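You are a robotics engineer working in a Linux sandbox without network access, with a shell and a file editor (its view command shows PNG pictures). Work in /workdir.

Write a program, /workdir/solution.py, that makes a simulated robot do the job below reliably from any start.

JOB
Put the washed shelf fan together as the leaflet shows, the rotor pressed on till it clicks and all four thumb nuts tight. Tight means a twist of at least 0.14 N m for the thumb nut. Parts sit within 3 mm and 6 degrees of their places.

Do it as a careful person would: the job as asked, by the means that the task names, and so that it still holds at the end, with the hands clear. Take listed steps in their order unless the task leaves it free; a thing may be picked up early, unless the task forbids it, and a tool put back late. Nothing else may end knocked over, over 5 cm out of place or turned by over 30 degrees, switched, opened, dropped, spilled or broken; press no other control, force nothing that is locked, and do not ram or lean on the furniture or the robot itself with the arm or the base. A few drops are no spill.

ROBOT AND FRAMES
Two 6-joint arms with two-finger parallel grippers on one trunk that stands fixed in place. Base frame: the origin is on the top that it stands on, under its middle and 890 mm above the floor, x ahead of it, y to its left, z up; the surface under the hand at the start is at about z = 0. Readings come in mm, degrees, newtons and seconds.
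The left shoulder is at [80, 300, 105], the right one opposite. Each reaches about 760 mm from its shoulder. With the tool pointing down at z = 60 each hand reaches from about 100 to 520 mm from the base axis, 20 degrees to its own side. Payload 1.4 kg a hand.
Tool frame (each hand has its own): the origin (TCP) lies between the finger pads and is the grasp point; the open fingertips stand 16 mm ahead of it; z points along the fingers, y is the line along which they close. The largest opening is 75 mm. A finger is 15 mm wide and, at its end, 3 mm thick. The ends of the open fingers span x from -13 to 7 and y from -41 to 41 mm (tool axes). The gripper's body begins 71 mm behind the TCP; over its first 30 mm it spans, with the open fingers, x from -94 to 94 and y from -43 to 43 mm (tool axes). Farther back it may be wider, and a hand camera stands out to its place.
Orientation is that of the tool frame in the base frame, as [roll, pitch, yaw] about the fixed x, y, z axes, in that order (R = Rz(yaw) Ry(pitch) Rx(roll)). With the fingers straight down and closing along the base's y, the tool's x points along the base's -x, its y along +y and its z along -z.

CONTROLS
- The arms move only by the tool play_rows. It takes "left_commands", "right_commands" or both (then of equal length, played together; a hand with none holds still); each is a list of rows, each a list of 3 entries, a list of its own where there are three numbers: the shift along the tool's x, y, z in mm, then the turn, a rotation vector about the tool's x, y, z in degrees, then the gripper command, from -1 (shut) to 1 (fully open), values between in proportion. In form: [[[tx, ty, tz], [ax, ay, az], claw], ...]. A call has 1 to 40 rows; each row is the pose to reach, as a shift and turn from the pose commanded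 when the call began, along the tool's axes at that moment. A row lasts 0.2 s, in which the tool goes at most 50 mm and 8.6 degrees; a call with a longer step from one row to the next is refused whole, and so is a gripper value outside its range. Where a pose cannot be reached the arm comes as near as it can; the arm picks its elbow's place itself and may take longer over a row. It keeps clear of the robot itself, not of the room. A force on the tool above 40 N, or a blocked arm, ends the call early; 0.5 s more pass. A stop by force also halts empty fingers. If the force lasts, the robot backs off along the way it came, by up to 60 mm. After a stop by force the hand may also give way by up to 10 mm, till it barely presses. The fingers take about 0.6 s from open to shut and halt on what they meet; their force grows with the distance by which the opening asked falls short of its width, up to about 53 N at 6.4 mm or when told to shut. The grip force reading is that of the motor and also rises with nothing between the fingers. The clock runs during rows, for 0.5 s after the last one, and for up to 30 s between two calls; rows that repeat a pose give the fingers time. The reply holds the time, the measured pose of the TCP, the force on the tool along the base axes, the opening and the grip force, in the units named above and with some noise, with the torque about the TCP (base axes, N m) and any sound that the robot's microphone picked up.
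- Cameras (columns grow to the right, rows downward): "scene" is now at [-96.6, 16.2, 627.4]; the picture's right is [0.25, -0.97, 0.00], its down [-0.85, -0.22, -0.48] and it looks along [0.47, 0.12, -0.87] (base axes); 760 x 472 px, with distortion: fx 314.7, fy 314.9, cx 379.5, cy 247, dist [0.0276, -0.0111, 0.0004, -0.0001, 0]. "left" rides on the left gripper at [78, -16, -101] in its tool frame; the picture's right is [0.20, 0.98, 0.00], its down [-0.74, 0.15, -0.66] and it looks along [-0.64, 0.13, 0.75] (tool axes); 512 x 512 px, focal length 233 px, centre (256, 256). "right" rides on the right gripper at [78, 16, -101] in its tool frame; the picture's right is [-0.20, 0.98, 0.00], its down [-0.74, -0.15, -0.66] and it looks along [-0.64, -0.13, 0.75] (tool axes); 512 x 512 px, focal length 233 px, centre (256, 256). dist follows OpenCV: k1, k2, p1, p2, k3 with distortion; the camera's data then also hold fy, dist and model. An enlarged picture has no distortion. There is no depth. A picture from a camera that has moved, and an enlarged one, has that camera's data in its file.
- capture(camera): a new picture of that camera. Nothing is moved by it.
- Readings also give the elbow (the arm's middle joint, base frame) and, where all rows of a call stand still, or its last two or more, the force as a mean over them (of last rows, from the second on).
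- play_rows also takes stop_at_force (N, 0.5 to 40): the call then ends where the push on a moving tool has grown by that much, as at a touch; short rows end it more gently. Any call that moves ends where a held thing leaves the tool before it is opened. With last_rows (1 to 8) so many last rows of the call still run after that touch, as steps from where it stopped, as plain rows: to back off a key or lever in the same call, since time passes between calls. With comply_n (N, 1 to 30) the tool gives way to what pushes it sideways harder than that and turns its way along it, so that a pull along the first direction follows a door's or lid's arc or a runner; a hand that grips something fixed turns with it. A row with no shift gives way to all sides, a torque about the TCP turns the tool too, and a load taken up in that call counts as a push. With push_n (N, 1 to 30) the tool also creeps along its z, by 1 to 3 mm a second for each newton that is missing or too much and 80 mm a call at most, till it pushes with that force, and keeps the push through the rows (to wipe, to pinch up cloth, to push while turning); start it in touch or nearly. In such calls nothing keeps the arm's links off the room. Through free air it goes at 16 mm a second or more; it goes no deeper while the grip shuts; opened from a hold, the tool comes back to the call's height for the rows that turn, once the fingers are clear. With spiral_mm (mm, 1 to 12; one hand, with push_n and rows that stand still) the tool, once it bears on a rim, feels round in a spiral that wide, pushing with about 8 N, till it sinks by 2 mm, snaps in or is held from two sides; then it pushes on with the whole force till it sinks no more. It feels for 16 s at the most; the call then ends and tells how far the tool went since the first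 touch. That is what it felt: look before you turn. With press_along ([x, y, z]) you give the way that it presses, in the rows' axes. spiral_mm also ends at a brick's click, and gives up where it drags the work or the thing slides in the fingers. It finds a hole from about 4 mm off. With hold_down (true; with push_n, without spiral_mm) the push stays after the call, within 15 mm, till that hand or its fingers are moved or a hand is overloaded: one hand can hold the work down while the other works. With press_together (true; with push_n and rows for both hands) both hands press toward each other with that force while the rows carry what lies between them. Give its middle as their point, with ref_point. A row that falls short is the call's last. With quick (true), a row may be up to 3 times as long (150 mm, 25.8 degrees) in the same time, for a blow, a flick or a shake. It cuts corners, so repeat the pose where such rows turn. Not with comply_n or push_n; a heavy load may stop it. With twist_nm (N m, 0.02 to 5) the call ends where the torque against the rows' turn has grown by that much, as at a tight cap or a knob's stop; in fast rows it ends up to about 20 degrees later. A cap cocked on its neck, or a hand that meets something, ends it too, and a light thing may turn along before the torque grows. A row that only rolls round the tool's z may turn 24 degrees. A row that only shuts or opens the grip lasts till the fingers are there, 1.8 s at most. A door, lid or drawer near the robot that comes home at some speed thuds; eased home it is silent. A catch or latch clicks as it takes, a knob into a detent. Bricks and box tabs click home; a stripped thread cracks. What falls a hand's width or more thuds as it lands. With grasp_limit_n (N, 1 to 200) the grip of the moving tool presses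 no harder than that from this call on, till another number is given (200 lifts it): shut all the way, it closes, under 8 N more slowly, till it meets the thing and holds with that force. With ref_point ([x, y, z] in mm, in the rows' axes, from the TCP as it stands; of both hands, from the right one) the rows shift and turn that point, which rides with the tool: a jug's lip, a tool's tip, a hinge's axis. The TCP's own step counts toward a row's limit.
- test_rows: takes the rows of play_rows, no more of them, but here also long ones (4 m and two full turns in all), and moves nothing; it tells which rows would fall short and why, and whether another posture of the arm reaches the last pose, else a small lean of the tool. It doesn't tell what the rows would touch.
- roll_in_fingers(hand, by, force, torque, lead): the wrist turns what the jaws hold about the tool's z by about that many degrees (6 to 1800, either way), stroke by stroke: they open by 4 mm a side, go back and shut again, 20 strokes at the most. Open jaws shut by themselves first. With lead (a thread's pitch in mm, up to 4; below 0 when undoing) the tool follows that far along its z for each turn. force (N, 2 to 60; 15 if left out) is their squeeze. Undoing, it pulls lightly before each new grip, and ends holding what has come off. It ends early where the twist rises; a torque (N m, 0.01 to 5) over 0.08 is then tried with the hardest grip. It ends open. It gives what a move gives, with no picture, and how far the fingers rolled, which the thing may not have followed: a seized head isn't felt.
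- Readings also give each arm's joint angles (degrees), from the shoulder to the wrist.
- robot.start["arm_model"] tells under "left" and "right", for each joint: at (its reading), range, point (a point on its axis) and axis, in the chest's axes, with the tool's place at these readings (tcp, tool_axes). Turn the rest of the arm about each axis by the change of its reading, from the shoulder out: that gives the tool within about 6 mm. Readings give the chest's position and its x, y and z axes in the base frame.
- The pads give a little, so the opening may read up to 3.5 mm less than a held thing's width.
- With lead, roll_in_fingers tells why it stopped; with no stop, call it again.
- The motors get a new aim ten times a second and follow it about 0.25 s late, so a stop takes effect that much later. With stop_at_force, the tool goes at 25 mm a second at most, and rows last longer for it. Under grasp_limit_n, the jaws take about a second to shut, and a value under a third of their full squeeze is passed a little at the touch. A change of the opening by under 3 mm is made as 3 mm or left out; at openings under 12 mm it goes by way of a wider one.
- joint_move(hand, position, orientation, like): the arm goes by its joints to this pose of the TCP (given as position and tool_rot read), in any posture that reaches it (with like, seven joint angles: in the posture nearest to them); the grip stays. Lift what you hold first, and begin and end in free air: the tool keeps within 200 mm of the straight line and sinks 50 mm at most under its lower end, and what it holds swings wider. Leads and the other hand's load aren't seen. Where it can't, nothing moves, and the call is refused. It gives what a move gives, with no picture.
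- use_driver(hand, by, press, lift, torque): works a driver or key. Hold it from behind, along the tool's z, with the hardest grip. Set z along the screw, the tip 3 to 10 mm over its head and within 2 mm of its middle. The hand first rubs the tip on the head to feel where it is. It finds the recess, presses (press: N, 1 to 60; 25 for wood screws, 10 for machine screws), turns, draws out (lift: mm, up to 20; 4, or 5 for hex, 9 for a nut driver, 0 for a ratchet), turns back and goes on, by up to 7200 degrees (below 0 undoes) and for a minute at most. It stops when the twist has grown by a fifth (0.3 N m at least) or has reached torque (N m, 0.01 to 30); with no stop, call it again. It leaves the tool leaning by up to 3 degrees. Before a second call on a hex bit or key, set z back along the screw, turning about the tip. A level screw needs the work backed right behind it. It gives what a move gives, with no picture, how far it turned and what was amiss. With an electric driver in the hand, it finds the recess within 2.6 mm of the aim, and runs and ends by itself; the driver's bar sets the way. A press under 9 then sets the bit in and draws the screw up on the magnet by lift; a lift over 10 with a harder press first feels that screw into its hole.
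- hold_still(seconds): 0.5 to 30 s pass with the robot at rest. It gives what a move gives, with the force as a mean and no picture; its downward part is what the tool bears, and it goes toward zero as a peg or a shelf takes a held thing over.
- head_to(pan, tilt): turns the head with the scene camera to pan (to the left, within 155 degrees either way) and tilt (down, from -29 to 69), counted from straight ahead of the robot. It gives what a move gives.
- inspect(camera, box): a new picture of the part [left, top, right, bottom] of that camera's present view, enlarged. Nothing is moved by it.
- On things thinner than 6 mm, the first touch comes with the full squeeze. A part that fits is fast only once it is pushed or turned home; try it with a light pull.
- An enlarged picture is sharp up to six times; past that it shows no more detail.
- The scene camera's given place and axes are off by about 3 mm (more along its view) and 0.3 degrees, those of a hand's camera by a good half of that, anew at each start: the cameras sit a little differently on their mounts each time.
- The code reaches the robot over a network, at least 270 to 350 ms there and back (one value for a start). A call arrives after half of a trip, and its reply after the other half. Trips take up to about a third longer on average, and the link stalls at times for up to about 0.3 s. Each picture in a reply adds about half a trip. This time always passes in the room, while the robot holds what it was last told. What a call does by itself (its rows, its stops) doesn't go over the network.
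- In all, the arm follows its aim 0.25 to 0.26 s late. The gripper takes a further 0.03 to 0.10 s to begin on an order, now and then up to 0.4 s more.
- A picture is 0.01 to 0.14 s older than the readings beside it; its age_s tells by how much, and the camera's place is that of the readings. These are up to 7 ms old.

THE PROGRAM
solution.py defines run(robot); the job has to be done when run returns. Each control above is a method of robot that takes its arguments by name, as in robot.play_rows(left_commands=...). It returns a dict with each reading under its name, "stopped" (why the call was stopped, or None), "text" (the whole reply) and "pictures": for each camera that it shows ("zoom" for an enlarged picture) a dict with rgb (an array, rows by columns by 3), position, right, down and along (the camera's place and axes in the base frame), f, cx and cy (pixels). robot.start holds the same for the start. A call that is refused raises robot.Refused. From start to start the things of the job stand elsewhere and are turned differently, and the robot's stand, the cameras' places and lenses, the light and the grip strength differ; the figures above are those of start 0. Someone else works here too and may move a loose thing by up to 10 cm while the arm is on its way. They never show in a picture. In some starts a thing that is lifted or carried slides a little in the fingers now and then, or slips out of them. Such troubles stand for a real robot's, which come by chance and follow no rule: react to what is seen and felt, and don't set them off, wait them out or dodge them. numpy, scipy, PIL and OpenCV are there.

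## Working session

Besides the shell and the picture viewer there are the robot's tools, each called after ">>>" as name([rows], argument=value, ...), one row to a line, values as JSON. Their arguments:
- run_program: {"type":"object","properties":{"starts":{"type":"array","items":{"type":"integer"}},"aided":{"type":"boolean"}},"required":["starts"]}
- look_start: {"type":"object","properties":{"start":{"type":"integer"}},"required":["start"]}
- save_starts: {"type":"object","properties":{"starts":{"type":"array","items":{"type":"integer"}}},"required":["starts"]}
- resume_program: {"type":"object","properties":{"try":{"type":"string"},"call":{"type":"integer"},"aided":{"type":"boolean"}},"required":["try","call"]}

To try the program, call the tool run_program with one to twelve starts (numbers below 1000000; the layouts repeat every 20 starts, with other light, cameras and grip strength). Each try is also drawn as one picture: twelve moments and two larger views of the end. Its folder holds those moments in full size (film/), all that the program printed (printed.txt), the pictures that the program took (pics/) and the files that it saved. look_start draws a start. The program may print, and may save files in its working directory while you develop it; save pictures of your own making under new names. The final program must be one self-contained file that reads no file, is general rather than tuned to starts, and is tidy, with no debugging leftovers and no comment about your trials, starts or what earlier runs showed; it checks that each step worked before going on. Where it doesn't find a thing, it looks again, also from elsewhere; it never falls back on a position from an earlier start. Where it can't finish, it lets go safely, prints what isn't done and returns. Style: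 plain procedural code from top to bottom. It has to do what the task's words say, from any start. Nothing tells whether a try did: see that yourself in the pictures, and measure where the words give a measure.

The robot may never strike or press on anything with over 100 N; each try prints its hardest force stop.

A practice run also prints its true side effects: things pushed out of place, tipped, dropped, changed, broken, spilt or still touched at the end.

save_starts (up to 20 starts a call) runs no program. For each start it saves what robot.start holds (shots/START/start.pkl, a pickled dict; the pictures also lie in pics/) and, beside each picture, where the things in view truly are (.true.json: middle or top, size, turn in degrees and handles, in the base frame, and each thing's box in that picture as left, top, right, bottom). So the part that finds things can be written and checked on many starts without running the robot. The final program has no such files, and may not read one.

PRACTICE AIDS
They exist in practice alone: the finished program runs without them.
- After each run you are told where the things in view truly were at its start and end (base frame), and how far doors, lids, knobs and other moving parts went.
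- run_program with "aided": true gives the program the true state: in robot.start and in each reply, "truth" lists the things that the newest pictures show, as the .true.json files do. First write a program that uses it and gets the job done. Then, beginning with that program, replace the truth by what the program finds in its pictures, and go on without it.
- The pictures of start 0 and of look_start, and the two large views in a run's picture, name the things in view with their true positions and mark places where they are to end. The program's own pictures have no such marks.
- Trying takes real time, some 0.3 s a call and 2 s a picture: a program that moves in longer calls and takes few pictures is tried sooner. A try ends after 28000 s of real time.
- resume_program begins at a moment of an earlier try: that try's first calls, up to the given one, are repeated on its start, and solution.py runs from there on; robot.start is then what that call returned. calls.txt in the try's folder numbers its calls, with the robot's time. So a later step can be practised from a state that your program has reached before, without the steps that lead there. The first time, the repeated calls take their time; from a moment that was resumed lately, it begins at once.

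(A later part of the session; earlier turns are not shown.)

```bash
cd /workdir/runs; grep -v "settle" 019_start43/log.txt | cut -c1-190 | sed -n '/PLAN/,$p' | head -50; echo ......; grep -v "settle" 019_start46/log.txt | cut -c1-190 | sed -n '/PLAN/,$p' | head -36
```

```text
  23   31.9 PLAN rotor left 0.1 [181.4  76.5  14.6] direct
  25   35.4       fit 21 hou+nes 0.78 [  1.5 -15.9   3.7  -3.4  -1.5  -0.1]
  25   35.4    anchor left [  1.5 -15.9   3.6  -3.5  -1.5  -0.1] bias [-0.4  2.4 -2.6  3.6  1.6 -0.6]
  27   38.2       fit 22 hou+nes 0.83 [-1.  -0.1 -0.7 -0.2  0.1 -0.1]
  27   38.2    anchor left [-1.  -0.1 -0.7 -0.2  0.1 -0.1] bias [-0.4  2.6 -3.1  4.   1.8 -0.5]
  29   40.4       fit 23 hou+nes 0.82 [ 0.2  0.1 -0.5  0.1  0.1  0.1]
  29   40.4    anchor left [ 0.2  0.  -0.6  0.1  0.1  0.1] bias [-0.3  2.4 -3.   3.9  1.9 -0.6]
  31   44.4       fit 24 rot 0.94 [-3.5 -3.2  2.3  0.2  0.2  0.1]
  33   46.7       fit 25 rot 0.88 [ 0.1 -0.5 -0.5  0.   0.1  0.1]
  35   48.7       fit 26 rot 0.90 [-0.6  0.1 -0.2 -0.1 -0.  -0.1]
  35   48.7    grasp error [ 0.5 -0.3 -0.1  0.2  0.2  0.2]
  38   52.7       fit 27 rot 0.88 [-0.4 -0.2 -0.  -0.1 -0.   0.2]
  38   52.7    held 40.5 [-0.7 -0.2 -0.2 -0.2 -0.3 -0.2]
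  40   57.1       fit 28 rot 0.86 [ 0.2  0.6  0.3  0.1 -0.1  0.1]
  42   60.9    gate 34 [-0.3  0.5 22.4  0.2  0.1 -0. ] 27.4 [-0.7  0.5  0.6]
  47   67.8    gate 22 [ 0.5 -1.  11.6 -0.2 -0.1 -0.1] 16.6 [-1.2  0.3  1. ]
  49   70.9       touch 3 4.2 [ 0.1 -0.9  3.4]
  50   72.1    rests [ 0.1 -1.1  1.6 -0.2 -0.   0.2]
  53   76.4       fit 29 hou+nes 0.64 [-0.6  1.6 -0.5  0.2  0.4 -0. ]
  53   76.4    anchor left [-0.6  1.7 -0.5  0.4  0.4 -0. ] bias [-0.2  2.  -2.6  3.4  1.8 -0.4]
  54   76.4       fit 30 rot 0.12 [ -6.1   4.2   0.4   0.9   0.2 -15.2]
  54   76.4    seen rotor 0.12 [ -1.1  -2.  -13.2] [-7.3  1.3  5.4] 1.0
  54   76.4 MISHAP rotor the rotor doesn't sit in its place
  58   82.7       fit 31 hou+nes 0.75 [-0.6 -0.3  0.7 -0.2  0.4  0. ]
  58   82.7    anchor left [-0.5 -0.2  0.6 -0.1  0.3  0. ] bias [-0.1  1.7 -2.1  2.9  2.1 -0.3]
  59   82.7       fit 32 rot 0.19 [ -6.5   4.7   0.6   0.9  -0.4 -15.3]
  59   82.7    seen rotor 0.19 [ -1.1  -2.  -14.8] [-7.9  1.6  5.6] 1.0
  64   90.0       fit 33 rot 0.07 [ 17.8 -16.7  -0.1  -0.6  -0.1   3.1]
  64   90.0       fit 34 rot 0.09 [ 14.  -19.   -2.4   0.7  -0.5   2.8]
  64   90.0       rotor shares [0.07, 0.09]
  64   90.0    survey [('filter', array([ 173., -148.,   14.]), 10), ('guard', array([ 414., -151.,   14.]), 0), ('nut', array([291., 304.,  12.]), 1), ('nut', array([351., 279.,  12.]), 1),
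  66   90.0       fit 35 rot 0.06 [-31.1 -10.5  -0.1   0.6   1.  -13.3]
  66   90.0       rotor shares [0.06]
  67   90.0       fit 36 rot 0.26 [ 2.2  3.8  0.3  1.9 -0.9  4.2]
  67   90.0       fit 37 rot 0.24 [19.2  1.5  3.5  0.   1.5 16. ]
  67   90.0       rotor shares [0.26, 0.24]
  68   90.0       fit 38 rot 0.19 [ 7.6  1.4  0.1 -0.7  1.8 -3.6]
  68   90.0       fit 39 rot 0.24 [11.2  1.7  1.7  2.3  0.6 -3.5]
  68   90.0       rotor shares [0.19, 0.24]
  68   90.0    survey [('filter', array([ 173., -148.,   14.]), 10), ('guard', array([ 414., -151.,   14.]), 0), ('nut', array([291., 304.,  12.]), 1), ('nut', array([351., 279.,  12.]), 1),
  69   90.0    survey [('filter', array([ 173., -148.,   14.]), 10), ('guard', array([ 414., -151.,   14.]), 0), ('nut', array([291., 304.,  12.]), 1), ('nut', array([351., 279.,  12.]), 1),
  73   98.1       fit 40 rot 0.09 [-2.4 11.1 -2.3 -0.3  0.4 -7.4]
  73   98.1       fit 41 rot 0.07 [-12.5  22.5  -0.1   0.1  -1.3   2.3]
  73   98.1       rotor shares [0.09, 0.07]
  73   98.1    survey [('filter', array([ 173., -148.,   14.]), 10), ('guard', array([ 414., -151.,   14.]), 0), ('nut', array([291., 304.,  12.]), 1), ('nut', array([351., 279.,  12.]), 1),
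  76  102.2    survey [('filter', array([ 173., -148.,   14.]), 10), ('guard', array([ 414., -151.,   14.]), 0), ('nut', array([291., 304.,  12.]), 1), ('nut', array([351., 279.,  12.]), 1),
  79  107.6       fit 42 rot 0.33 [  4.2 -33.6  -0.2   0.3  -0.2  12.8]
  79  107.6       rotor shares [0.33]
  80  107.6       fit 43 rot 0.23 [ 24.  -42.8   0.3   1.4   0.1 -13.7]
  80  107.6       rotor shares [0.23]
......
  13    8.6 PLAN rotor right 1.3 [190.2 160.3  15.3] direct
  15   26.2       fit 20 hou+nes 0.87 [-4.9  9.5  0.6  2.3  1.5 -2.9]
  15   26.2    anchor right [-4.9  9.6  0.5  2.3  1.5 -2.9] bias [ 0.5 -0.   0.1  0.4  2.  -3. ]
  17   28.9       fit 21 hou+nes 0.80 [-2.2  2.   0.5  0.1  0.1  0.3]
  17   28.9    anchor right [-2.2  2.1  0.5  0.1  0.1  0.4] bias [ 0.1  0.   0.2  0.3  2.1 -3.1]
  19   31.0       fit 22 hou+nes 0.75 [ 0.3 -0.2 -0.3 -0.1 -0.  -0.1]
  19   31.0    anchor right [ 0.3 -0.2 -0.3 -0.1 -0.  -0. ] bias [ 0.1 -0.1  0.2  0.2  2.  -3.1]
  21   35.3       fit 23 rot 0.92 [ 5.4 -0.4  1.9  1.   0.1 -0.2]
  24   38.6       fit 24 rot 0.91 [-1.4  1.1  0.3  0.   0.   0.2]
  28   42.9       fit 25 rot 0.90 [-0.2  0.3 -0.9  0.   0.1 -0. ]
  28   42.9    grasp error [-0.1  0.1  0.4  0.1 -0.2 -0.1]
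  31   46.8       fit 26 rot 0.88 [-0.1  0.2  0.4 -0.1  0.1  0. ]
  31   46.8    held 40.5 [-0.5 -0.1 -0.6 -0.  -0.2  0.1]
  33   51.7       fit 27 rot 0.89 [-0.1 -0.  -0.2 -0.   0.1 -0. ]
  36   56.4    gate 34 [-0.7  0.2 22.3  0.   0.1 -0.1] 27.3 [1.9 1.4 0.2]
  38   59.4    gate 22 [-1.   0.3  8.4 -0.1  0.3  0.2] 13.4 [-1.3 -1.2  0.2]
  40   62.1       touch 3 3.9 [-1.7 -0.9  2.9]
  41   63.3    rests [-0.9  0.4  1.4  0.1  0.2  0.2]
  44   67.6       fit 28 hou+nes 0.73 [-0.7 -0.7  0.3 -0.1  0.3  0.1]
  44   67.6    anchor right [-0.7 -0.8  0.4 -0.2  0.3  0.1] bias [ 0.1 -0.4  0.8 -0.4  2.  -2.9]
  45   67.6       fit 29 rot 0.12 [  7.9   0.2  -0.2   0.2   0.5 -18.8]
  45   67.6    seen rotor 0.12 [ 0.4 -0.7 21.5] [7.1 3.4 4.8] 0.5
  45   67.6 MISHAP rotor the rotor doesn't sit in its place
  49   73.4       fit 30 hou+nes 0.72 [-0.2  0.1  0.2  0.1 -0.   0. ]
  49   73.4    anchor right [-0.2  0.1  0.3  0.1 -0.  -0. ] bias [ 0.1 -0.3  0.7 -0.3  2.1 -2.9]
  50   73.4       fit 31 rot 0.12 [-1.8 -9.6 -0.3  0.7  0.2 14.9]
  50   73.4    seen rotor 0.12 [ 4.1 -8.8 -0. ] [ 2.3 -9.6  4.7] 0.7
  54   80.3    survey [('filter', array([ 245., -236.,   16.]), 1), ('guard', array([ 415., -181.,   16.]), 0), ('nut', array([223., -54.,  12.]), 0), ('nut', array([373.,  80.,  12.]), 1), 
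  56   80.3       fit 32 rot 0.10 [ 0.8 -2.1  0.  -1.5  0.4 -6. ]
  56   80.3       fit 33 rot 0.14 [ 1.5 -1.2  0.5  0.5 -0.9 -8.4]
  56   80.3       rotor shares [0.1, 0.14]
  56   80.3    survey [('filter', array([ 245., -236.,   16.]), 1), ('guard', array([ 415., -181.,   16.]), 0), ('nut', array([223., -54.,  12.]), 0), ('nut', array([373.,  80.,  12.]), 1), 
  58   80.3       fit 34 rot 0.16 [24.1  5.7  0.2 -1.8  1.1 22.2]
  58   80.3       rotor shares [0.16]
  59   80.3       fit 35 rot 0.07 [-20.3  -8.6   0.    0.5  -0.6  21. ]
  59   80.3       rotor shares [0.07]
```

```bash
cd /workdir; cat mont.py; cat > dev/fits.py <<'E'
import sys; sys.path.insert(0,'/workdir')
from PIL import Image
run=sys.argv[1]; import glob
d=glob.glob(f'/workdir/runs/{run}')[0]
ims=[Image.open(f'{d}/fits/{int(n):03d}.jpg') for n in sys.argv[2:]]
S=int(400 if len(ims)>4 else 512); c=min(len(ims),3 if len(ims)>4 else 2); r=-(-len(ims)//c)
o=Image.new('RGB',(c*S,r*S))
for i,im in enumerate(ims):
    im.thumbnail((S,S)); o.paste(im,(i%c*S,i//c*S))
o.save('/workdir/pics/m.png')
E
python dev/fits.py 019_start43 28 29 30 32
```

```text
import sys
from PIL import Image
def mont(files, out, cols=3, w=None):
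    ims=[Image.open(f).convert('RGB') if isinstance(f,str) else Image.fromarray(f) for f in files]
    if w: ims=[im.resize((w,int(im.size[1]*w/im.size[0])),Image.LANCZOS) for im in ims]
    cw=max(i.size[0] for i in ims); ch=max(i.size[1] for i in ims)
    rows=(len(ims)+cols-1)//cols
    W=Image.new('RGB',(cw*min(cols,len(ims)),ch*rows))
    for i,im in enumerate(ims): W.paste(im,((i%cols)*cw,(i//cols)*ch))
    W.save(out)
if __name__=='__main__':
    mont(sys.argv[4:],sys.argv[1],int(sys.argv[2]),int(sys.argv[3]) or None)
```

View /workdir/pics/m.png

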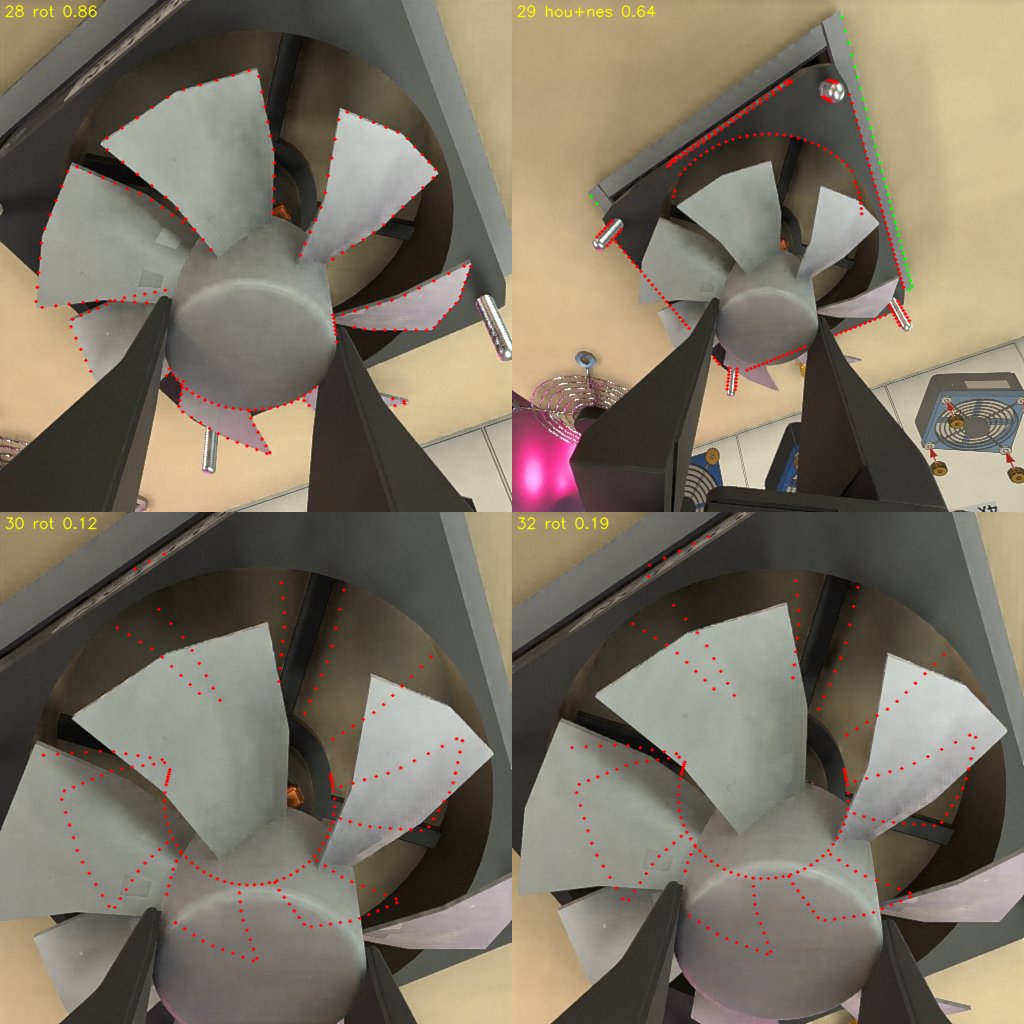

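```bash
cd /workdir/runs; grep -v "settle\|fit " 019_start40/log.txt | cut -c1-170 | sed -n '/DONE guard/,$p' | head -130
```

```text
 117  185.8 DONE guard
CKPT 3 call 117
 117  185.8 PLAN nut left 0.5 [443.1 213.5  11.5] direct
 120  196.1      nut shares [0.98, 0.61, 0.57]
 126  203.1    grasp error [-0.4 -0.1  1.5  0.3 -0.2  0. ]
 129  207.1    held 18.6 [ 0.2  0.  -1.6 -0.6  0.3  0.1]
 131  212.4    anchor left [ 2.4 -2.5  2.2 -0.7 -0.7  0.6] bias [-0.6  1.7 -1.5  3.5  1.6  0.8]
 133  214.5    anchor left [ 0.1 -0.1  0.3  0.1 -0.1  0. ] bias [-0.7  1.6 -1.3  3.4  1.4  0.7]
 136  219.0    gate 64 [ 0.1  0.3  7.6  0.2 -0.1 -0. ] 58.6 [-0.6 -1.1  1.3]
 138  221.7       touch 3 1.7 [ 0.3 -3.2  1. ]
 139  223.1       touch 7 5.4 [ 1.5 -4.4  7.1]
 140  224.4    rests [-0.1 -0.4 -1.1 -0.2 -0.3 -0.2]
 144  237.4    anchor right [ 0.8 -0.8  0.8  0.3 -0.1  0.3] bias [ 0.9  0.7 -0.1  0.3  1.2  1.6]
 145  237.4    seen nut 0.91 [ 0.6  0.7 58.2] [-0.2  1.4 56.3] 0.1
 148  246.7    stroke False False 200 [ 1.2  2.3 58.2] [ 0.8  3.  -0.6] [-0.1  0.   0.1] 19.1 0.44
 150  254.1    stroke False True 60 [-1.3  1.7 62.5] [2.6 4.5 2.7] [-0.  -0.1 -0.1] 19.4 0.0
 152  264.2    stroke True False 90 [-1.5  1.3 62.2] [-2.5 -0.4  0.7] [-0.2 -0.2  0.1] 18.8 0.36
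 154  272.9    stroke False False 200 [ 0.7  1.7 59.9] [ 0.8  3.2 -1.2] [-0.  -0.1  0.1] 19.1 0.59
 156  279.4    stroke False True 30 [-0.6  0.9 62. ] [1.1 2.2 0.9] [ 0.  -0.1 -0.1] 19.4 0.0
 158  288.3    stroke True False 90 [-1.6  1.1 62.3] [-3.  -0.3  1. ] [-0.1 -0.3  0.1] 19.1 0.24
 160  296.2    stroke False False 200 [ 1.1  1.5 59.7] [ 1.   2.2 -0.9] [-0.1  0.1  0. ] 19.4 0.48
 162  302.9    stroke False True 40 [-0.8  1.2 62.1] [2.1 1.3 2. ] [ 0.1 -0.1 -0.1] 19.4 0.0
 164  313.2    stroke True False 90 [-1.   1.6 62.4] [-2.4  1.4  1.7] [-0.2 -0.2  0.1] 19.1 0.28
 166  321.1    stroke False False 200 [ 0.7  2.2 60.1] [ 0.9  2.5 -0.3] [-0.1  0.   0. ] 19.4 0.36
 168  330.6    stroke False False 200 [ 0.8  1.9 60.5] [1.6 3.9 0.7] [-0.2  0.1  0. ] 19.4 0.76
 170  337.4    stroke False True 40 [-0.8  1.6 62.4] [1.1 1.8 2.1] [ 0.  -0.2 -0.1] 19.1 0.0
 172  346.4    stroke True True 70 [-1.7  0.5 62.5] [-0.1  0.8  0.5] [ 0.  -0.1 -0.1] 19.1 0.0
 175  349.8    anchor right [-0.8 -0.6 -0.1 -0.3 -0.2 -0.2] bias [ 0.6  0.8 -0.2  0.3  0.9  1. ]
 176  349.8    seen nut 0.89 [-0.4  0.1 55.2] [-0.   1.  53.6] 1.0
 176  349.8 MISHAP nut the nut isn't down on the guard
 180  358.1    anchor right [ 0.7  0.2  0.6  0.3  0.2 -0. ] bias [ 1.   0.8 -0.1  0.3  1.2  1.4]
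 181  358.1    seen nut 0.89 [ 0.7  0.8 54. ] [ 0.4  1.1 53.3] 0.8
 183  366.3    stroke False False 200 [-1.   3.6 59.5] [ 1.1  3.8 -1.9] [-0.1  0.1  0. ] 19.1 0.33
 185  375.8    stroke False False 200 [ 0.   2.5 61.2] [1.3 2.5 0.4] [ 0.  -0.1 -0. ] 19.4 0.26
 187  383.8    stroke False True 95 [-2.3  2.  62. ] [0.  0.2 0.5] [-0.1 -0.1 -0. ] 19.1 0.0
 189  393.7    stroke True False 90 [-2.4  0.6 62.4] [-2.5  0.5  0.8] [-0.2 -0.2  0.1] 19.1 0.48
 191  399.7    stroke False True 45 [-1.3  1.4 62.2] [0.6 1.1 2.1] [ 0.  -0.1 -0.1] 19.1 0.0
 193  405.3    stroke True True 25 [ 0.9  0.5 63. ] [0.3 1.1 1.2] [-0.  -0.1 -0. ] 19.1 0.0
 196  408.6    anchor right [-0.6  0.6 -0.5  0.3 -0.1  0.2] bias [ 0.9  1.2 -0.6  0.7  1.3  1.6]
 197  408.6    seen nut 0.94 [ 0.6  0.3 54.2] [ 0.2  1.  52.7] 0.8
 197  408.6 MISHAP nut the nut isn't down on the guard
 201  415.1    anchor right [ 0.2 -0.1  0.1 -0.2  0.1 -0. ] bias [ 0.9  0.9 -0.2  0.4  1.3  1.5]
 202  415.1    seen nut 0.93 [ 0.6  0.6 53.1] [ 0.3  0.9 52.4] 0.6
 205  425.9    stroke False False 200 [-0.3  3.7 60.6] [ 1.   2.6 -0.1] [ 0.  -0.1  0.1] 19.4 1.32
 207  432.5    stroke False True 15 [ 0.4  1.6 64.1] [2.2 2.2 0.5] [ 0.   0.1 -0.1] 19.4 0.0
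 209  436.3    stroke True True 10 [ 0.2  1.8 63.2] [1.5 1.8 0.8] [-0.1  0.1 -0.1] 18.6 0.0
 212  439.6    anchor right [-0.9  0.8  0.2  0.1  0.1  0.7] bias [ 1.   1.  -0.3  0.4  1.4  2.3]
 213  439.6    seen nut 0.93 [ 0.8  0.6 53.3] [ 0.6  0.8 52.8] 1.0
 213  439.6 DONE nut
CKPT 4 call 213
 213  439.6 PLAN nut left 0.1 [319.  148.2  11.5] direct
 216  452.1      nut shares [0.88, 0.62, 0.52]
 221  458.0    grasp error [ 0.9  0.5  0.5  0.3 -0.3  0.3]
 224  462.1    held 18.8 [-1.4  0.2  0.1 -0.3  0.7 -0.3]
 226  466.0    anchor left [-3.2  4.2 -1.4 -0.3  0.5  0.4] bias [-0.2  3.  -3.9  4.5  2.   0.7]
 228  468.4    anchor left [ 0.1 -0.3  0.5  0.3 -0.4  0.1] bias [-0.5  3.  -3.7  4.3  1.5  0.4]
 235  477.9    gate 64 [ 0.9 -0.1  7.5  0.1 -0.2 -0. ] 58.5 [ 2.7 -2.1  0.9]
 237  480.6       touch 3 1.0 [ 1.7 -1.3  0.9]
 238  482.1       touch 7 4.2 [ 2.8 -2.2  5.8]
 239  483.3    rests [ 1.4 -0.4 -2.4 -0.1 -0.6 -0. ]
 242  490.0    anchor left [-2.4 -1.6  1.2 -0.5  1.2 -0.1] bias [-0.2  2.2 -2.7  3.5  2.6  0.9]
 243  490.0    seen nut 0.9 [-0.3  0.1 58.1] [ 0.1  0.9 56.6] 0.5
 245  499.0    stroke False False 200 [ 0.7 -3.6 63.4] [ 2.  -2.4  0.7] [-0.   0.1  0. ] 19.1 -0.37
 247  506.9    stroke False False 200 [ 0.7 -3.7 65.1] [ 2.5 -3.7  1.8] [0.2 0.2 0. ] 19.1 -0.01
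 249  514.4    stroke False True 105 [ 0.8  1.4 61.1] [0.2 0.5 1. ] [ 0.   0.1 -0. ] 19.4 0.0
 251  524.1    stroke True False 90 [-1.   2.7 60.5] [-2.3  2.7  1.3] [0.  0.  0.1] 18.8 -0.63
 253  531.8    stroke False False 200 [ 2.7 -1.7 63.8] [ 2.2 -1.5  1.3] [-0.  0.  0.] 19.1 -0.93
 255  540.0    stroke False False 200 [ 2.8 -1.8 64.3] [ 2.  -1.9  1.2] [-0.   0.1  0.1] 19.4 -0.54
 257  549.4    stroke False False 200 [ 2.7 -2.  63.8] [ 3.1 -2.9  2.1] [0.1 0.2 0.1] 19.4 -0.61
 259  558.5    stroke False False 200 [ 2.5 -2.3 64. ] [ 2.4 -3.   2.4] [0.1 0.2 0. ] 19.1 -0.57
 261  567.2    stroke False False 200 [ 2.7 -2.1 63.7] [ 3.5 -2.9  2.1] [0.1 0.2 0.1] 19.4 -0.63
 263  576.0    stroke False False 200 [ 2.7 -2.2 63.6] [ 3.3 -3.5  2.2] [0.1 0.1 0.1] 19.4 -0.48
 265  584.7    stroke False False 200 [ 2.3 -2.2 63.6] [ 3.9 -3.5  2.2] [0.  0.1 0. ] 19.1 -0.43
 267  591.4    stroke False True 10 [ 0.   0.3 62.2] [ 1.1 -0.9 -0.1] [-0.  -0.1 -0.1] 19.4 0.0
 269  601.4    stroke True False 90 [-0.9  2.4 60. ] [0.2 0.6 1.3] [ 0.  -0.   0.1] 18.8 -1.12
 271  606.5    stroke False True 5 [-0.6 -0.8 63. ] [ 2.3 -2.5  0.9] [ 0.  -0.1 -0.1] 19.1 0.0
 273  615.6    stroke True False 90 [ 0.5  0.1 59.5] [-2.3  1.9 -0.8] [0.1 0.  0.2] 18.6 -1.63
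 275  620.1    stroke True True 5 [-0.1 -0.7 61.9] [ 2.2 -1.1  2.4] [-0.1 -0.2 -0.1] 18.6 0.0
 278  623.4    anchor left [-0.5  0.1 -0.9  0.2 -0.2 -1. ] bias [-0.4  1.8 -2.2  3.4  2.3  1.6]
 279  623.4    seen nut 0.86 [-0.2  0.1 53.5] [ 0.1  0.6 52.4] 0.2
 279  623.4 DONE nut
CKPT 5 call 279
 279  623.4 PLAN nut left 0.1 [416.6 107.   11.5] direct
 281  630.6      nut shares [0.87, 0.59, 0.42]
 287  637.9    grasp error [ 0.4  1.1 -3.6  0.2 -0.6  0.1]
 290  642.0    held 19.1 [-1.2  0.3  4.2  0.4  0.5 -0. ]
 292  646.6    anchor left [-0.  -1.7  4.5  0.4 -1.2  0.3] bias [-1.5  1.8 -1.3  2.7  1.1  0.3]
 294  648.8    anchor left [-0.4 -0.1 -0.3  0.   0.1 -0.1] bias [-1.5  1.7 -1.2  2.7  1.2  0.4]
 301  658.6    gate 64 [ 1.3 -0.2  6.   0.  -0.3  0.2] 57.0 [0.1 0.1 1.5]
 303  661.3       touch 3 0.7 [ 1.4 -1.3  3.7]
 304  662.7       touch 7 4.4 [-0.4  0.1  3.7]
 305  664.0    rests [ 0.8 -0.5 -2.  -0.2 -0.2 -0. ]
 308  670.6    anchor left [-1.  -1.9  0.6  0.   0.8  0.1] bias [-1.4  0.9  0.   1.8  1.8  0.4]
 309  670.6    seen nut 0.91 [-0.1  0.1 57.8] [ 0.6  1.  55.6] 0.8
 311  678.5    stroke False False 200 [ 0.8 -1.4 59.8] [ 1.  -2.8  0.1] [0. 0. 0.] 19.4 -0.54
 313  684.5    stroke False True 5 [-1.9  0.9 62.6] [ 1.6 -2.3  1.9] [-0.  -0.1 -0.1] 19.1 0.0
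 315  692.0    stroke True False 90 [-0.5  2.1 60.5] [-2.3  4.   0.4] [-0.2 -0.1  0.1] 18.8 -0.44
 317  700.3    stroke False False 200 [ 0.5 -1.6 62.6] [ 0.6 -2.5  0.9] [0.  0.  0.1] 19.1 -0.77
 319  708.6    stroke False False 200 [ 1.2 -1.1 62.8] [ 1.3 -1.4  1.2] [-0.  -0.   0.1] 19.4 -0.56
 321  715.0    stroke False True 35 [-0.1  2.1 61.8] [ 2.1 -3.7  2.3] [-0.2 -0.  -0.1] 19.4 0.0
 323  719.2    stroke True True 10 [-0.8  1.  63. ] [ 1.8 -0.4  1.2] [-0.3 -0.2 -0. ] 19.1 0.0
 326  722.6    anchor left [-0.4  0.1  0.1  0.1 -0.1  0.1] bias [-1.5  1.  -0.1  1.8  1.6  0.2]
 327  722.6    seen nut 0.91 [-0.1  0.1 56. ] [ 0.8  0.9 54. ] 1.2
 327  722.6 MISHAP nut the nut isn't down on the guard
 331  729.1    anchor left [ 0.2 -0.5  0.   0.1  0.4 -0. ] bias [-1.3  0.4  0.7  1.3  1.9  0.5]
 332  729.1    seen nut 0.88 [-0.2  0.1 55.4] [ 0.6  1.1 53.1] 0.6
 334  737.2    stroke False False 200 [ 1.  -0.4 62.2] [ 1.1 -2.9  1.3] [-0. -0.  0.] 19.1 -0.67
 336  743.4    stroke False True 25 [-2.   2.1 64. ] [ 0.4 -2.6  1.3] [-0.2 -0.1 -0.1] 19.4 0.0
 338  747.3    stroke True True 0 [-0.8  2.2 62.2] [ 1.  -0.8  0.1] [-0.2 -0.2 -0.1] 19.1 0.0
 341  750.7    anchor left [-0.6  0.4 -0.1 -0.  -0.2  0. ] bias [-1.4  0.7  0.2  1.5  1.8  0.3]
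 342  750.7    seen nut 0.89 [-0.2  0.2 55.2] [ 0.5  1.1 53. ] 0.9
 342  750.7 MISHAP nut the nut isn't down on the guard
 346  757.0    anchor left [ 0.7 -0.2 -0.  -0.1 -0.2  0.1] bias [-1.4  0.8  0.1  1.8  1.8  0.2]
 347  757.0    seen nut 0.87 [-0.1  0.1 55.7] [ 0.5  1.1 53.5] 0.8
 349  764.7    stroke False False 200 [ 1.7 -1.3 62.3] [ 1.9 -1.2 -0.9] [-0.1 -0.1  0. ] 19.4 -0.78
 351  770.9    stroke False True 20 [-0.9  1.6 62.9] [ 1.7 -1.6  1.5] [-0.1 -0.  -0.1] 19.1 0.0
 353  781.8    stroke True False 90 [ 0.4  1.5 60.9] [-0.4  3.7 -0.5] [-0.2  0.1  0.1] 19.1 -0.58
 355  790.2    stroke False True 200 [ 1.6 -0.8 62.5] [-1.2  0.7  0.6] [-0.2 -0.1 -0. ] 19.1 0.0
 357  801.5    stroke True True 80 [-0.   2.9 62.5] [ 0.4 -0.4  0.1] [-0.2  0.1 -0. ] 19.1 0.0
 360  804.8    anchor left [-0.4  2.2 -0.5  0.3  0.1 -0.2] bias [-1.3  0.9 -0.1  1.6  1.7  0.5]
 361  804.8    seen nut 0.82 [ 0.4  0.8 51.8] [-0.1  1.1 52.8] 0.9
 361  804.8 DONE nut
CKPT 6 call 361
 361  804.8 PLAN nut right 0.6 [375.9  28.   11.5] direct
 364  817.1      nut shares [0.45, 0.37, 0.44]
 364  817.1 MISHAP nut the nut isn't where it was
 368  826.8    anchor right [ 0.7  0.4 -1.9 -0.7 -0.4 -0.9] bias [ 0.4  0.7 -0.2  0.4  0.6  0.8]
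 369  826.8    seen nut 0.34 [-3.5 -2.8 37.7] [ 1.2 -8.8 52.4] 0.7
 373  836.0    survey []
 374  836.0    survey []
```

```bash
cd /workdir/runs; tail -12 016_start0/printed.txt | cut -c1-150; grep -v "settle\|fit " 019_start51/log.txt | cut -c1-170 | sed -n '/CKPT 5/,$p' | head -64
```

```text
  by 2 338.1 pinch [ 0.08  0.02 59.87] yaw 39.9 F [0.4 1.3 0.7] T [0.16, 0.02, 0.15] w 19.2 53.4 lag6 -1.53
  by 4 339.4 pinch [-0.06  0.03 59.83] yaw 38.3 F [-1.   2.1  0.1] T [0.2, 0.03, 0.17] w 19.2 52.8 lag6 -1.86
  by 6 340.5 pinch [-0.23  0.08 59.86] yaw 35.9 F [-1.4  1.5  0.3] T [0.14, -0.01, 0.18] w 19.1 53.5 lag6 -1.82
  by 9 341.8 pinch [-0.57 -0.21 59.74] yaw 32.9 F [-0.9  1.7  0. ] T [0.15, -0.03, 0.15] w 19.0 52.9 lag6 -1.59
  by 12 342.9 pinch [-0.25 -0.26 59.77] yaw 29.5 F [-1.5  3.1  0.2] T [0.06, -0.04, 0.18] w 18.9 52.9 lag6 -1.34
  by 16 344.1 pinch [ 0.07 -0.22 59.81] yaw 25.9 F [-1.2  2.5  0.3] T [0.17, 0.02, 0.17] w 18.7 52.8 lag6 -1.70
  by 22 345.6 pinch [-0.14 -0.38 59.98] yaw 20.9 F [-0.9  2.3 -0.8] T [0.23, 0.02, 0.31] w 18.7 53.2 lag6 -2.58
  by 30 346.7 pinch [-0.09 -0.98 59.94] yaw 13.3 F [-1.6  2.6 -0.2] T [0.16, -0.08, 0.33] w 18.8 53.0 lag6 -3.01
  by 45 348.1 pinch [ 0.19 -1.46 60.73] yaw -2.2 F [ 1.2 -1.9  0. ] T [0.1, -0.12, 0.35] w 19.1 53.2 lag6 -2.62
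   truth [([238.0, 23.0, 71.0], 148.0, 0)]
back 350.6 pinch [-1.61  0.3  60.41] yaw 40.1 F [ 0.1 -1.5  0.8] T [0.03, 0.0, -0.02] w 34.1 0.1 lag6 0.08
   truth [([238.0, 23.0, 71.0], 148.0, 0)]
CKPT 5 call 253
 253  563.9 PLAN nut left 0.2 [189.7 134.2  11.5] direct
 255  570.2      nut shares [0.95, 0.59, 0.54]
 260  576.4    grasp error [ 1.1  0.1  0.9  0.2 -0.4 -0.2]
 263  580.6    held 18.8 [ 1.  -0.5  1.3  0.2  1.3  0. ]
 265  584.5    anchor left [-1.1  2.   1.4 -0.1 -0.1  0. ] bias [ 0.6 -0.8  1.3 -1.4 -0.8 -0.1]
 267  586.9    anchor left [ 0.4 -0.2 -0.1 -0.1 -0.2 -0. ] bias [ 0.5 -0.6  1.  -1.1 -0.9 -0.1]
 271  593.0    gate 64 [ 0.1  0.1  5.7  0.3 -0.   0. ] 56.7 [ 1.6 -1.1  3.7]
 273  595.8       touch 3 2.3 [ 1.  -2.   2.5]
 274  597.3       touch 7 6.1 [ 1.2 -3.7  7.5]
 275  598.6    rests [-0.5  0.3 -0.5  0.3  0.1 -0. ]
 278  605.2    anchor left [ 1.1  1.1 -2.7 -0.5  0.3 -0.5] bias [ 1.5 -0.8  0.5 -0.3 -0.3  1.3]
 279  605.2    seen nut 0.96 [-0.3  0.1 54.6] [-0.6 -1.1 56.9] 0.3
 282  614.5    stroke False False 200 [-4.2 -2.2 65.6] [ 1.3 -1.5  2.8] [0.1 0.1 0.1] 19.4 -0.33
 284  623.0    stroke False False 200 [-3.8 -1.6 65.7] [-1.4 -0.2  2.9] [0.1 0.2 0. ] 19.0 -0.52
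 286  632.8    stroke False False 200 [-4.7 -2.7 65. ] [ 1.3 -2.   3.4] [-0.   0.1  0.1] 18.8 -0.84
 288  641.0    stroke False False 200 [-3.7 -1.9 65.1] [ 0.8 -1.6  3.9] [0.1 0.1 0.1] 19.2 -0.47
 290  650.4    stroke False False 200 [-3.5 -1.4 64.5] [-1.  -2.3  3.3] [-0.   0.1  0.1] 19.2 -0.67
 292  658.0    stroke False True 80 [ 0.4 -4.6 64.4] [ 1.4 -0.7  0.3] [ 0.  -0.  -0.1] 19.0 0.0
 294  666.7    stroke True False 90 [ 0.2 -3.5 65.2] [-0.5  1.2  3.6] [ 0.1 -0.1  0.1] 19.0 -1.09
 296  673.3    stroke False True 110 [ 0.2 -6.6 63.9] [-1.7  0.3 -0.1] [-0.  -0.1 -0. ] 19.0 0.0
 298  681.9    stroke True False 90 [-0.1 -3.  65.7] [-2.5  0.8  2.4] [ 0.1 -0.1  0. ] 19.1 -1.0
 300  688.7    stroke False False 200 [-4.5 -1.8 66. ] [ 1.3 -2.2  4.2] [0.1 0.2 0.1] 19.4 -0.62
 302  697.6    stroke False False 200 [-5.4 -2.9 64.8] [ 0.9 -0.9  5. ] [-0.1  0.1  0.1] 18.8 -0.51
 304  706.8    stroke False False 200 [-4.8 -2.7 64.3] [ 1.  -0.9  3.2] [-0.1  0.   0.1] 19.0 -0.63
 306  715.9    stroke False False 200 [-4.4 -2.2 64.2] [ 1.1 -1.8  2.5] [-0.   0.1  0.1] 19.4 -0.96
 308  723.0    stroke False True 10 [ 0.7  0.8 63.4] [ 0.8 -0.8  0.8] [ 0.1  0.1 -0.1] 18.9 0.0
 310  731.8    [play_rows] stopped in row 18 (left hand): the held thing left the tool; the commanded pose is now the measured one []
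 310  731.8 MISHAP nut stopped in row 18 (left hand): the held thing left the tool; the commanded pose is now the measured one
 314  738.9    anchor left [-1.6 -0.1 -0.1 -0.4  0.6  0.2] bias [ 1.9 -0.9  0.5 -0.6  0.4  1.6]
 315  738.9    seen nut 0.93 [-0.2  0.1 49.6] [-0.6 -1.3 52.2] 1.0
 318  748.1    [play_rows] stopped in row 8 (left hand): the held thing left the tool; the commanded pose is now the measured one []
 318  748.1 MISHAP nut stopped in row 8 (left hand): the held thing left the tool; the commanded pose is now the measured one
 322  756.3    anchor left [-0.   1.1 -0.5  0.  -0.1 -0.2] bias [ 2.  -0.8  0.3 -0.4  0.3  1.9]
 323  756.3    seen nut 0.91 [-0.2  0.  49.7] [-0.5 -1.2 52.2] 1.1
 325  763.7    [play_rows] stopped in row 7 (left hand): the held thing left the tool; the commanded pose is now the measured one []
 325  763.7 MISHAP nut stopped in row 7 (left hand): the held thing left the tool; the commanded pose is now the measured one
 329  770.9    anchor left [-0.2 -0.3  0.2 -0.   0.1  0.1] bias [ 2.  -0.8  0.3 -0.5  0.3  1.7]
 330  770.9    seen nut 0.9 [-0.2  0.1 49.7] [-0.5 -1.1 52. ] 1.1
 332  778.0    [play_rows] stopped in row 6 (left hand): the held thing left the tool; the commanded pose is now the measured one []
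 332  778.0 MISHAP nut stopped in row 6 (left hand): the held thing left the tool; the commanded pose is now the measured one
 336  785.0    anchor left [-0.4 -0.4  0.2 -0.   0.1 -0. ] bias [ 1.9 -0.8  0.4 -0.5  0.4  1.7]
 337  785.0    seen nut 0.94 [-0.2  0.1 49.7] [-0.5 -1.2 52.1] 1.2
 340  794.4    [play_rows] stopped in row 8 (left hand): the held thing left the tool; the commanded pose is now the measured one []
 340  794.4 MISHAP nut stopped in row 8 (left hand): the held thing left the tool; the commanded pose is now the measured one
 344  802.6    anchor left [ 0.3  0.4 -0.4  0.1 -0.  -0.1] bias [ 1.9 -0.9  0.4 -0.5  0.2  1.8]
 345  802.6    seen nut 0.91 [-0.2  0.1 49.9] [-0.5 -1.  52. ] 1.1
 347  808.9    [play_rows] stopped in row 5 (left hand): the held thing left the tool; the commanded pose is now the measured one []
 347  808.9 MISHAP nut stopped in row 5 (left hand): the held thing left the tool; the commanded pose is now the measured one
```

```bash
cd /workdir/runs; grep -v "settle" 019_start40/log.txt | cut -c1-170 | sed -n '/CKPT 6/,$p' | grep -v "survey \[\]" | head -70; tail -22 019_start40/log.txt | cut -c1-170
```

```text
CKPT 6 call 361
 361  804.8 PLAN nut right 0.6 [375.9  28.   11.5] direct
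 364  817.1       fit 104 nut 0.45 [-7.3  8.1  0.3 -0.1 -0.2  0. ]
 364  817.1       fit 105 nut 0.37 [ 6.   8.5 -1.1  0.1 -0.2  0. ]
 364  817.1       fit 106 nut 0.44 [-0.9 -0.5 22.6 60.1 -1.  -0.6]
 364  817.1      nut shares [0.45, 0.37, 0.44]
 364  817.1 MISHAP nut the nut isn't where it was
 368  826.8       fit 107 fil+gua+hou+nes 0.64 [ 0.7  0.4 -1.9 -0.7 -0.4 -0.9]
 368  826.8    anchor right [ 0.7  0.4 -1.9 -0.7 -0.4 -0.9] bias [ 0.4  0.7 -0.2  0.4  0.6  0.8]
 369  826.8       fit 108 nut 0.34 [ 1.2 -8.8 -1.6 -0.6  0.5  0. ]
 369  826.8    seen nut 0.34 [-3.5 -2.8 37.7] [ 1.2 -8.8 52.4] 0.7
 388  854.4       fit 109 nut 0.91 [ 0.9 -0.9 -2.2  0.2  0.1 -0. ]
 388  854.4       fit 110 nut 0.58 [-1.3 -1.3 -0.2  0.  -0.2 -0. ]
 388  854.4       fit 111 nut 0.64 [-1.3  5.4  1.7 41.1 -1.  -0.4]
 388  854.4      nut shares [0.91, 0.58, 0.64]
 388  854.4    survey [('nut', array([376.,  34.,  12.]), 0)]
 388  854.4 PLAN nut right 0.8 [375.8  34.5  11.5] direct
 391  865.7       fit 112 nut 0.63 [-1.7 -4.  -0.5  0.1 -0.5 -0. ]
 391  865.7       fit 113 nut 0.55 [ 1.  -4.  -1.5 -0.6 -0.1 -0. ]
 391  865.7       fit 114 nut 0.65 [   0.8   -4.3   12.6 -119.6   -0.2    0.3]
 391  865.7      nut shares [0.63, 0.55, 0.65]
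 391  865.7 PLAN nut left 24.5 [371.2  38.7  18.7] [384.3 100.8  32.4]
 394  880.7       fit 115 nut 0.95 [ 3.1  2.6 -1.6 -0.4 -0.2  0. ]
 394  880.7       fit 116 nut 0.58 [-3.1  2.9 -1.1  0.3 -0.3  0. ]
 394  880.7       fit 117 nut 0.47 [ -1.7   4.1  13.  139.5   0.4   1.2]
 394  880.7      nut shares [0.95, 0.58, 0.47]
 394  880.7 PLAN nut left 19.1 [378.2  34.4   9.1] [259.3  99.2  31.5]
 396  889.1       fit 118 nut 0.53 [ 0.9  0.7 -0.8 -0.5 -0.1  0. ]
 396  889.1       fit 119 nut 0.45 [-0.7  0.7 -2.2  0.1 -0.3  0. ]
 396  889.1       fit 120 nut 0.41 [  -0.4   -5.9   30.2 -119.4   -0.5    0.8]
 396  889.1      nut shares [0.53, 0.45, 0.41]
 399  893.1       fit 121 nut 0.49 [-1.2  0.1 -0.5  0.1  0.1 -0. ]
 399  893.1 MISHAP nut the nut isn't where it was
 404  907.6       fit 122 fil+gua+hou+nes 0.66 [ 1.  -1.2 -0.5 -0.   0.1 -0.3]
 404  907.6    anchor right [ 1.  -1.2 -0.4 -0.   0.2 -0.3] bias [ 0.7  0.6 -0.1  0.3  0.7  0.8]
 405  907.6       fit 123 nut 0.28 [ 0.7 -8.  -1.5 -0.5  0.6 -0. ]
 405  907.6    seen nut 0.28 [-3.4 -2.8 39.1] [ 0.8 -7.9 52.5] 0.7
 424  935.4       fit 124 nut 0.92 [ 0.8 -0.6 -2.2  0.4 -0.   0. ]
 424  935.4       fit 125 nut 0.58 [-1.1 -1.1 -0.3 -0.2 -0.3  0. ]
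 424  935.4       fit 126 nut 0.63 [-1.5  5.1  1.9 40.8 -1.  -0.4]
 424  935.4      nut shares [0.92, 0.58, 0.63]
 424  935.4    survey [('nut', array([376.,  34.,  12.]), 0)]
 424  935.4 PLAN nut right 0.8 [376.1  34.3  11.5] direct
 427  946.6       fit 127 nut 0.55 [-1.5 -2.9 -0.5  0.3 -0.2  0. ]
 427  946.6       fit 128 nut 0.50 [ 11.4 -10.4   0.3  -0.1   0.    0. ]
 427  946.6       fit 129 nut 0.59 [   0.2   -3.    23.4 -119.6   -0.4    0.7]
 427  946.6      nut shares [0.55, 0.5, 0.59]
 427  946.6 PLAN nut left 25.8 [360.6  37.3  19.3] [384.3 100.8  32.4]
 430  961.9       fit 130 nut 0.92 [13.5  3.8 -2.5 -0.5 -0.1  0. ]
 430  961.9       fit 131 nut 0.52 [-13.7   4.1  -0.1   0.9   0.1   0. ]
 430  961.9       fit 132 nut 0.47 [ -2.7   3.2   3.5 139.9   0.3   0.8]
 430  961.9      nut shares [0.92, 0.52, 0.47]
 430  961.9 PLAN nut left 19.1 [378.1  34.1   8.9] [259.3  99.2  31.5]
 432  970.1       fit 133 nut 0.57 [ 2.1  0.7 -2.8 -0.2  0.   0. ]
 432  970.1       fit 134 nut 0.43 [-1.7  0.8 -0.7  0.8  0.5 -0. ]
 432  970.1       fit 135 nut 0.43 [   0.    -6.7   29.4 -120.1   -0.6    1. ]
 432  970.1      nut shares [0.57, 0.43, 0.43]
 434  972.8       fit 136 nut 0.48 [-1.1  0.5 -0.9 -0.2 -0.   0. ]
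 434  972.8 MISHAP nut the nut isn't where it was
 439  987.4       fit 137 fil+gua+hou+nes 0.66 [-0.4  0.2  0.3 -0.2 -0.2  0.2]
 439  987.4    anchor right [-0.4  0.2  0.4 -0.2 -0.1  0.1] bias [0.5 0.5 0.1 0.1 0.4 0.7]
 440  987.4       fit 138 nut 0.29 [ 1.3 -8.2 -0.7 -0.3 -0.1 -0. ]
 440  987.4    seen nut 0.29 [-3.3 -2.8 39.8] [ 1.2 -8.2 53.3] 0.3
 459 1015.2       fit 139 nut 0.90 [ 0.9 -1.3 -2.8  0.1 -0.1  0. ]
 459 1015.2       fit 140 nut 0.58 [-1.  -1.5  0.1 -0.1 -0.2  0. ]
 459 1015.2       fit 141 nut 0.63 [-1.   5.6  1.9 40.8 -1.  -0.4]
 459 1015.2      nut shares [0.9, 0.58, 0.63]
 459 1015.2    survey [('nut', array([376.,  35.,  12.]), 0)]
 459 1015.2 PLAN nut right 0.8 [375.7  34.5  11.5] direct
 462 1026.4       fit 142 nut 0.61 [-2.6 -3.4  1.2  0.5 -0.5 -0. ]
 516 1116.4    survey []
 519 1119.8       fit 157 nut 0.92 [ 0.9 -1.2 -2.6  0.4  0.   0. ]
 519 1119.8       fit 158 nut 0.58 [-1.3 -1.7  0.2 -0.1 -0.3  0. ]
 519 1119.8       fit 159 nut 0.63 [-1.   5.6  1.7 40.6 -1.  -0.4]
 519 1119.8      nut shares [0.92, 0.58, 0.63]
 519 1119.8    survey [('nut', array([376.,  35.,  12.]), 0)]
 519 1119.8 PLAN nut right 0.8 [375.6  35.   11.5] direct
 522 1130.9       fit 160 nut 0.82 [ 0.2 -6.2  0.2  0.3 -0.2  0. ]
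 522 1130.9       fit 161 nut 0.71 [-2.2 -5.9 -0.2  0.5 -0.4 -0. ]
 522 1130.9       fit 162 nut 0.62 [  -0.8    0.9   18.  -119.9   -0.1    0.2]
 522 1130.9      nut shares [0.82, 0.71, 0.62]
 523 1133.5       settle [-1.2 -0.  -1.4] [0.  0.5 0.2]
 524 1133.5       fit 163 nut 0.58 [-1.6  2.9  0.2 -0.   0.   0. ]
 525 1135.6       settle [0.9 1.7 1.9] [ 0.4  0.  -0. ]
 526 1136.8       settle [-1.  -1.1 -4.5] [-0.2  0.4  0. ]
 527 1138.1       settle [-1.4 -1.6 -2.5] [-0.2  0.3 -0.1]
 528 1138.1       fit 164 nut 0.55 [-0.1 -1.8 -0.  -0.3  0.1 -0. ]
 528 1138.1    grasp error [ 1.3  0.7  2.8 -0.2  0.2  0. ]
 531 1142.4       fit 165 nut 0.53 [ 1.5  1.  -0.1 -0.3  0.7 -0. ]
 531 1142.4       fit 166 nut 0.52 [ 1.4  0.9  0.  -0.4  0.4 -8. ]
 531 1142.4 MISHAP nut the nut isn't properly in the fingers
 534 1149.7       touch -4 3.4 [2.7 3.2 0.6]
```

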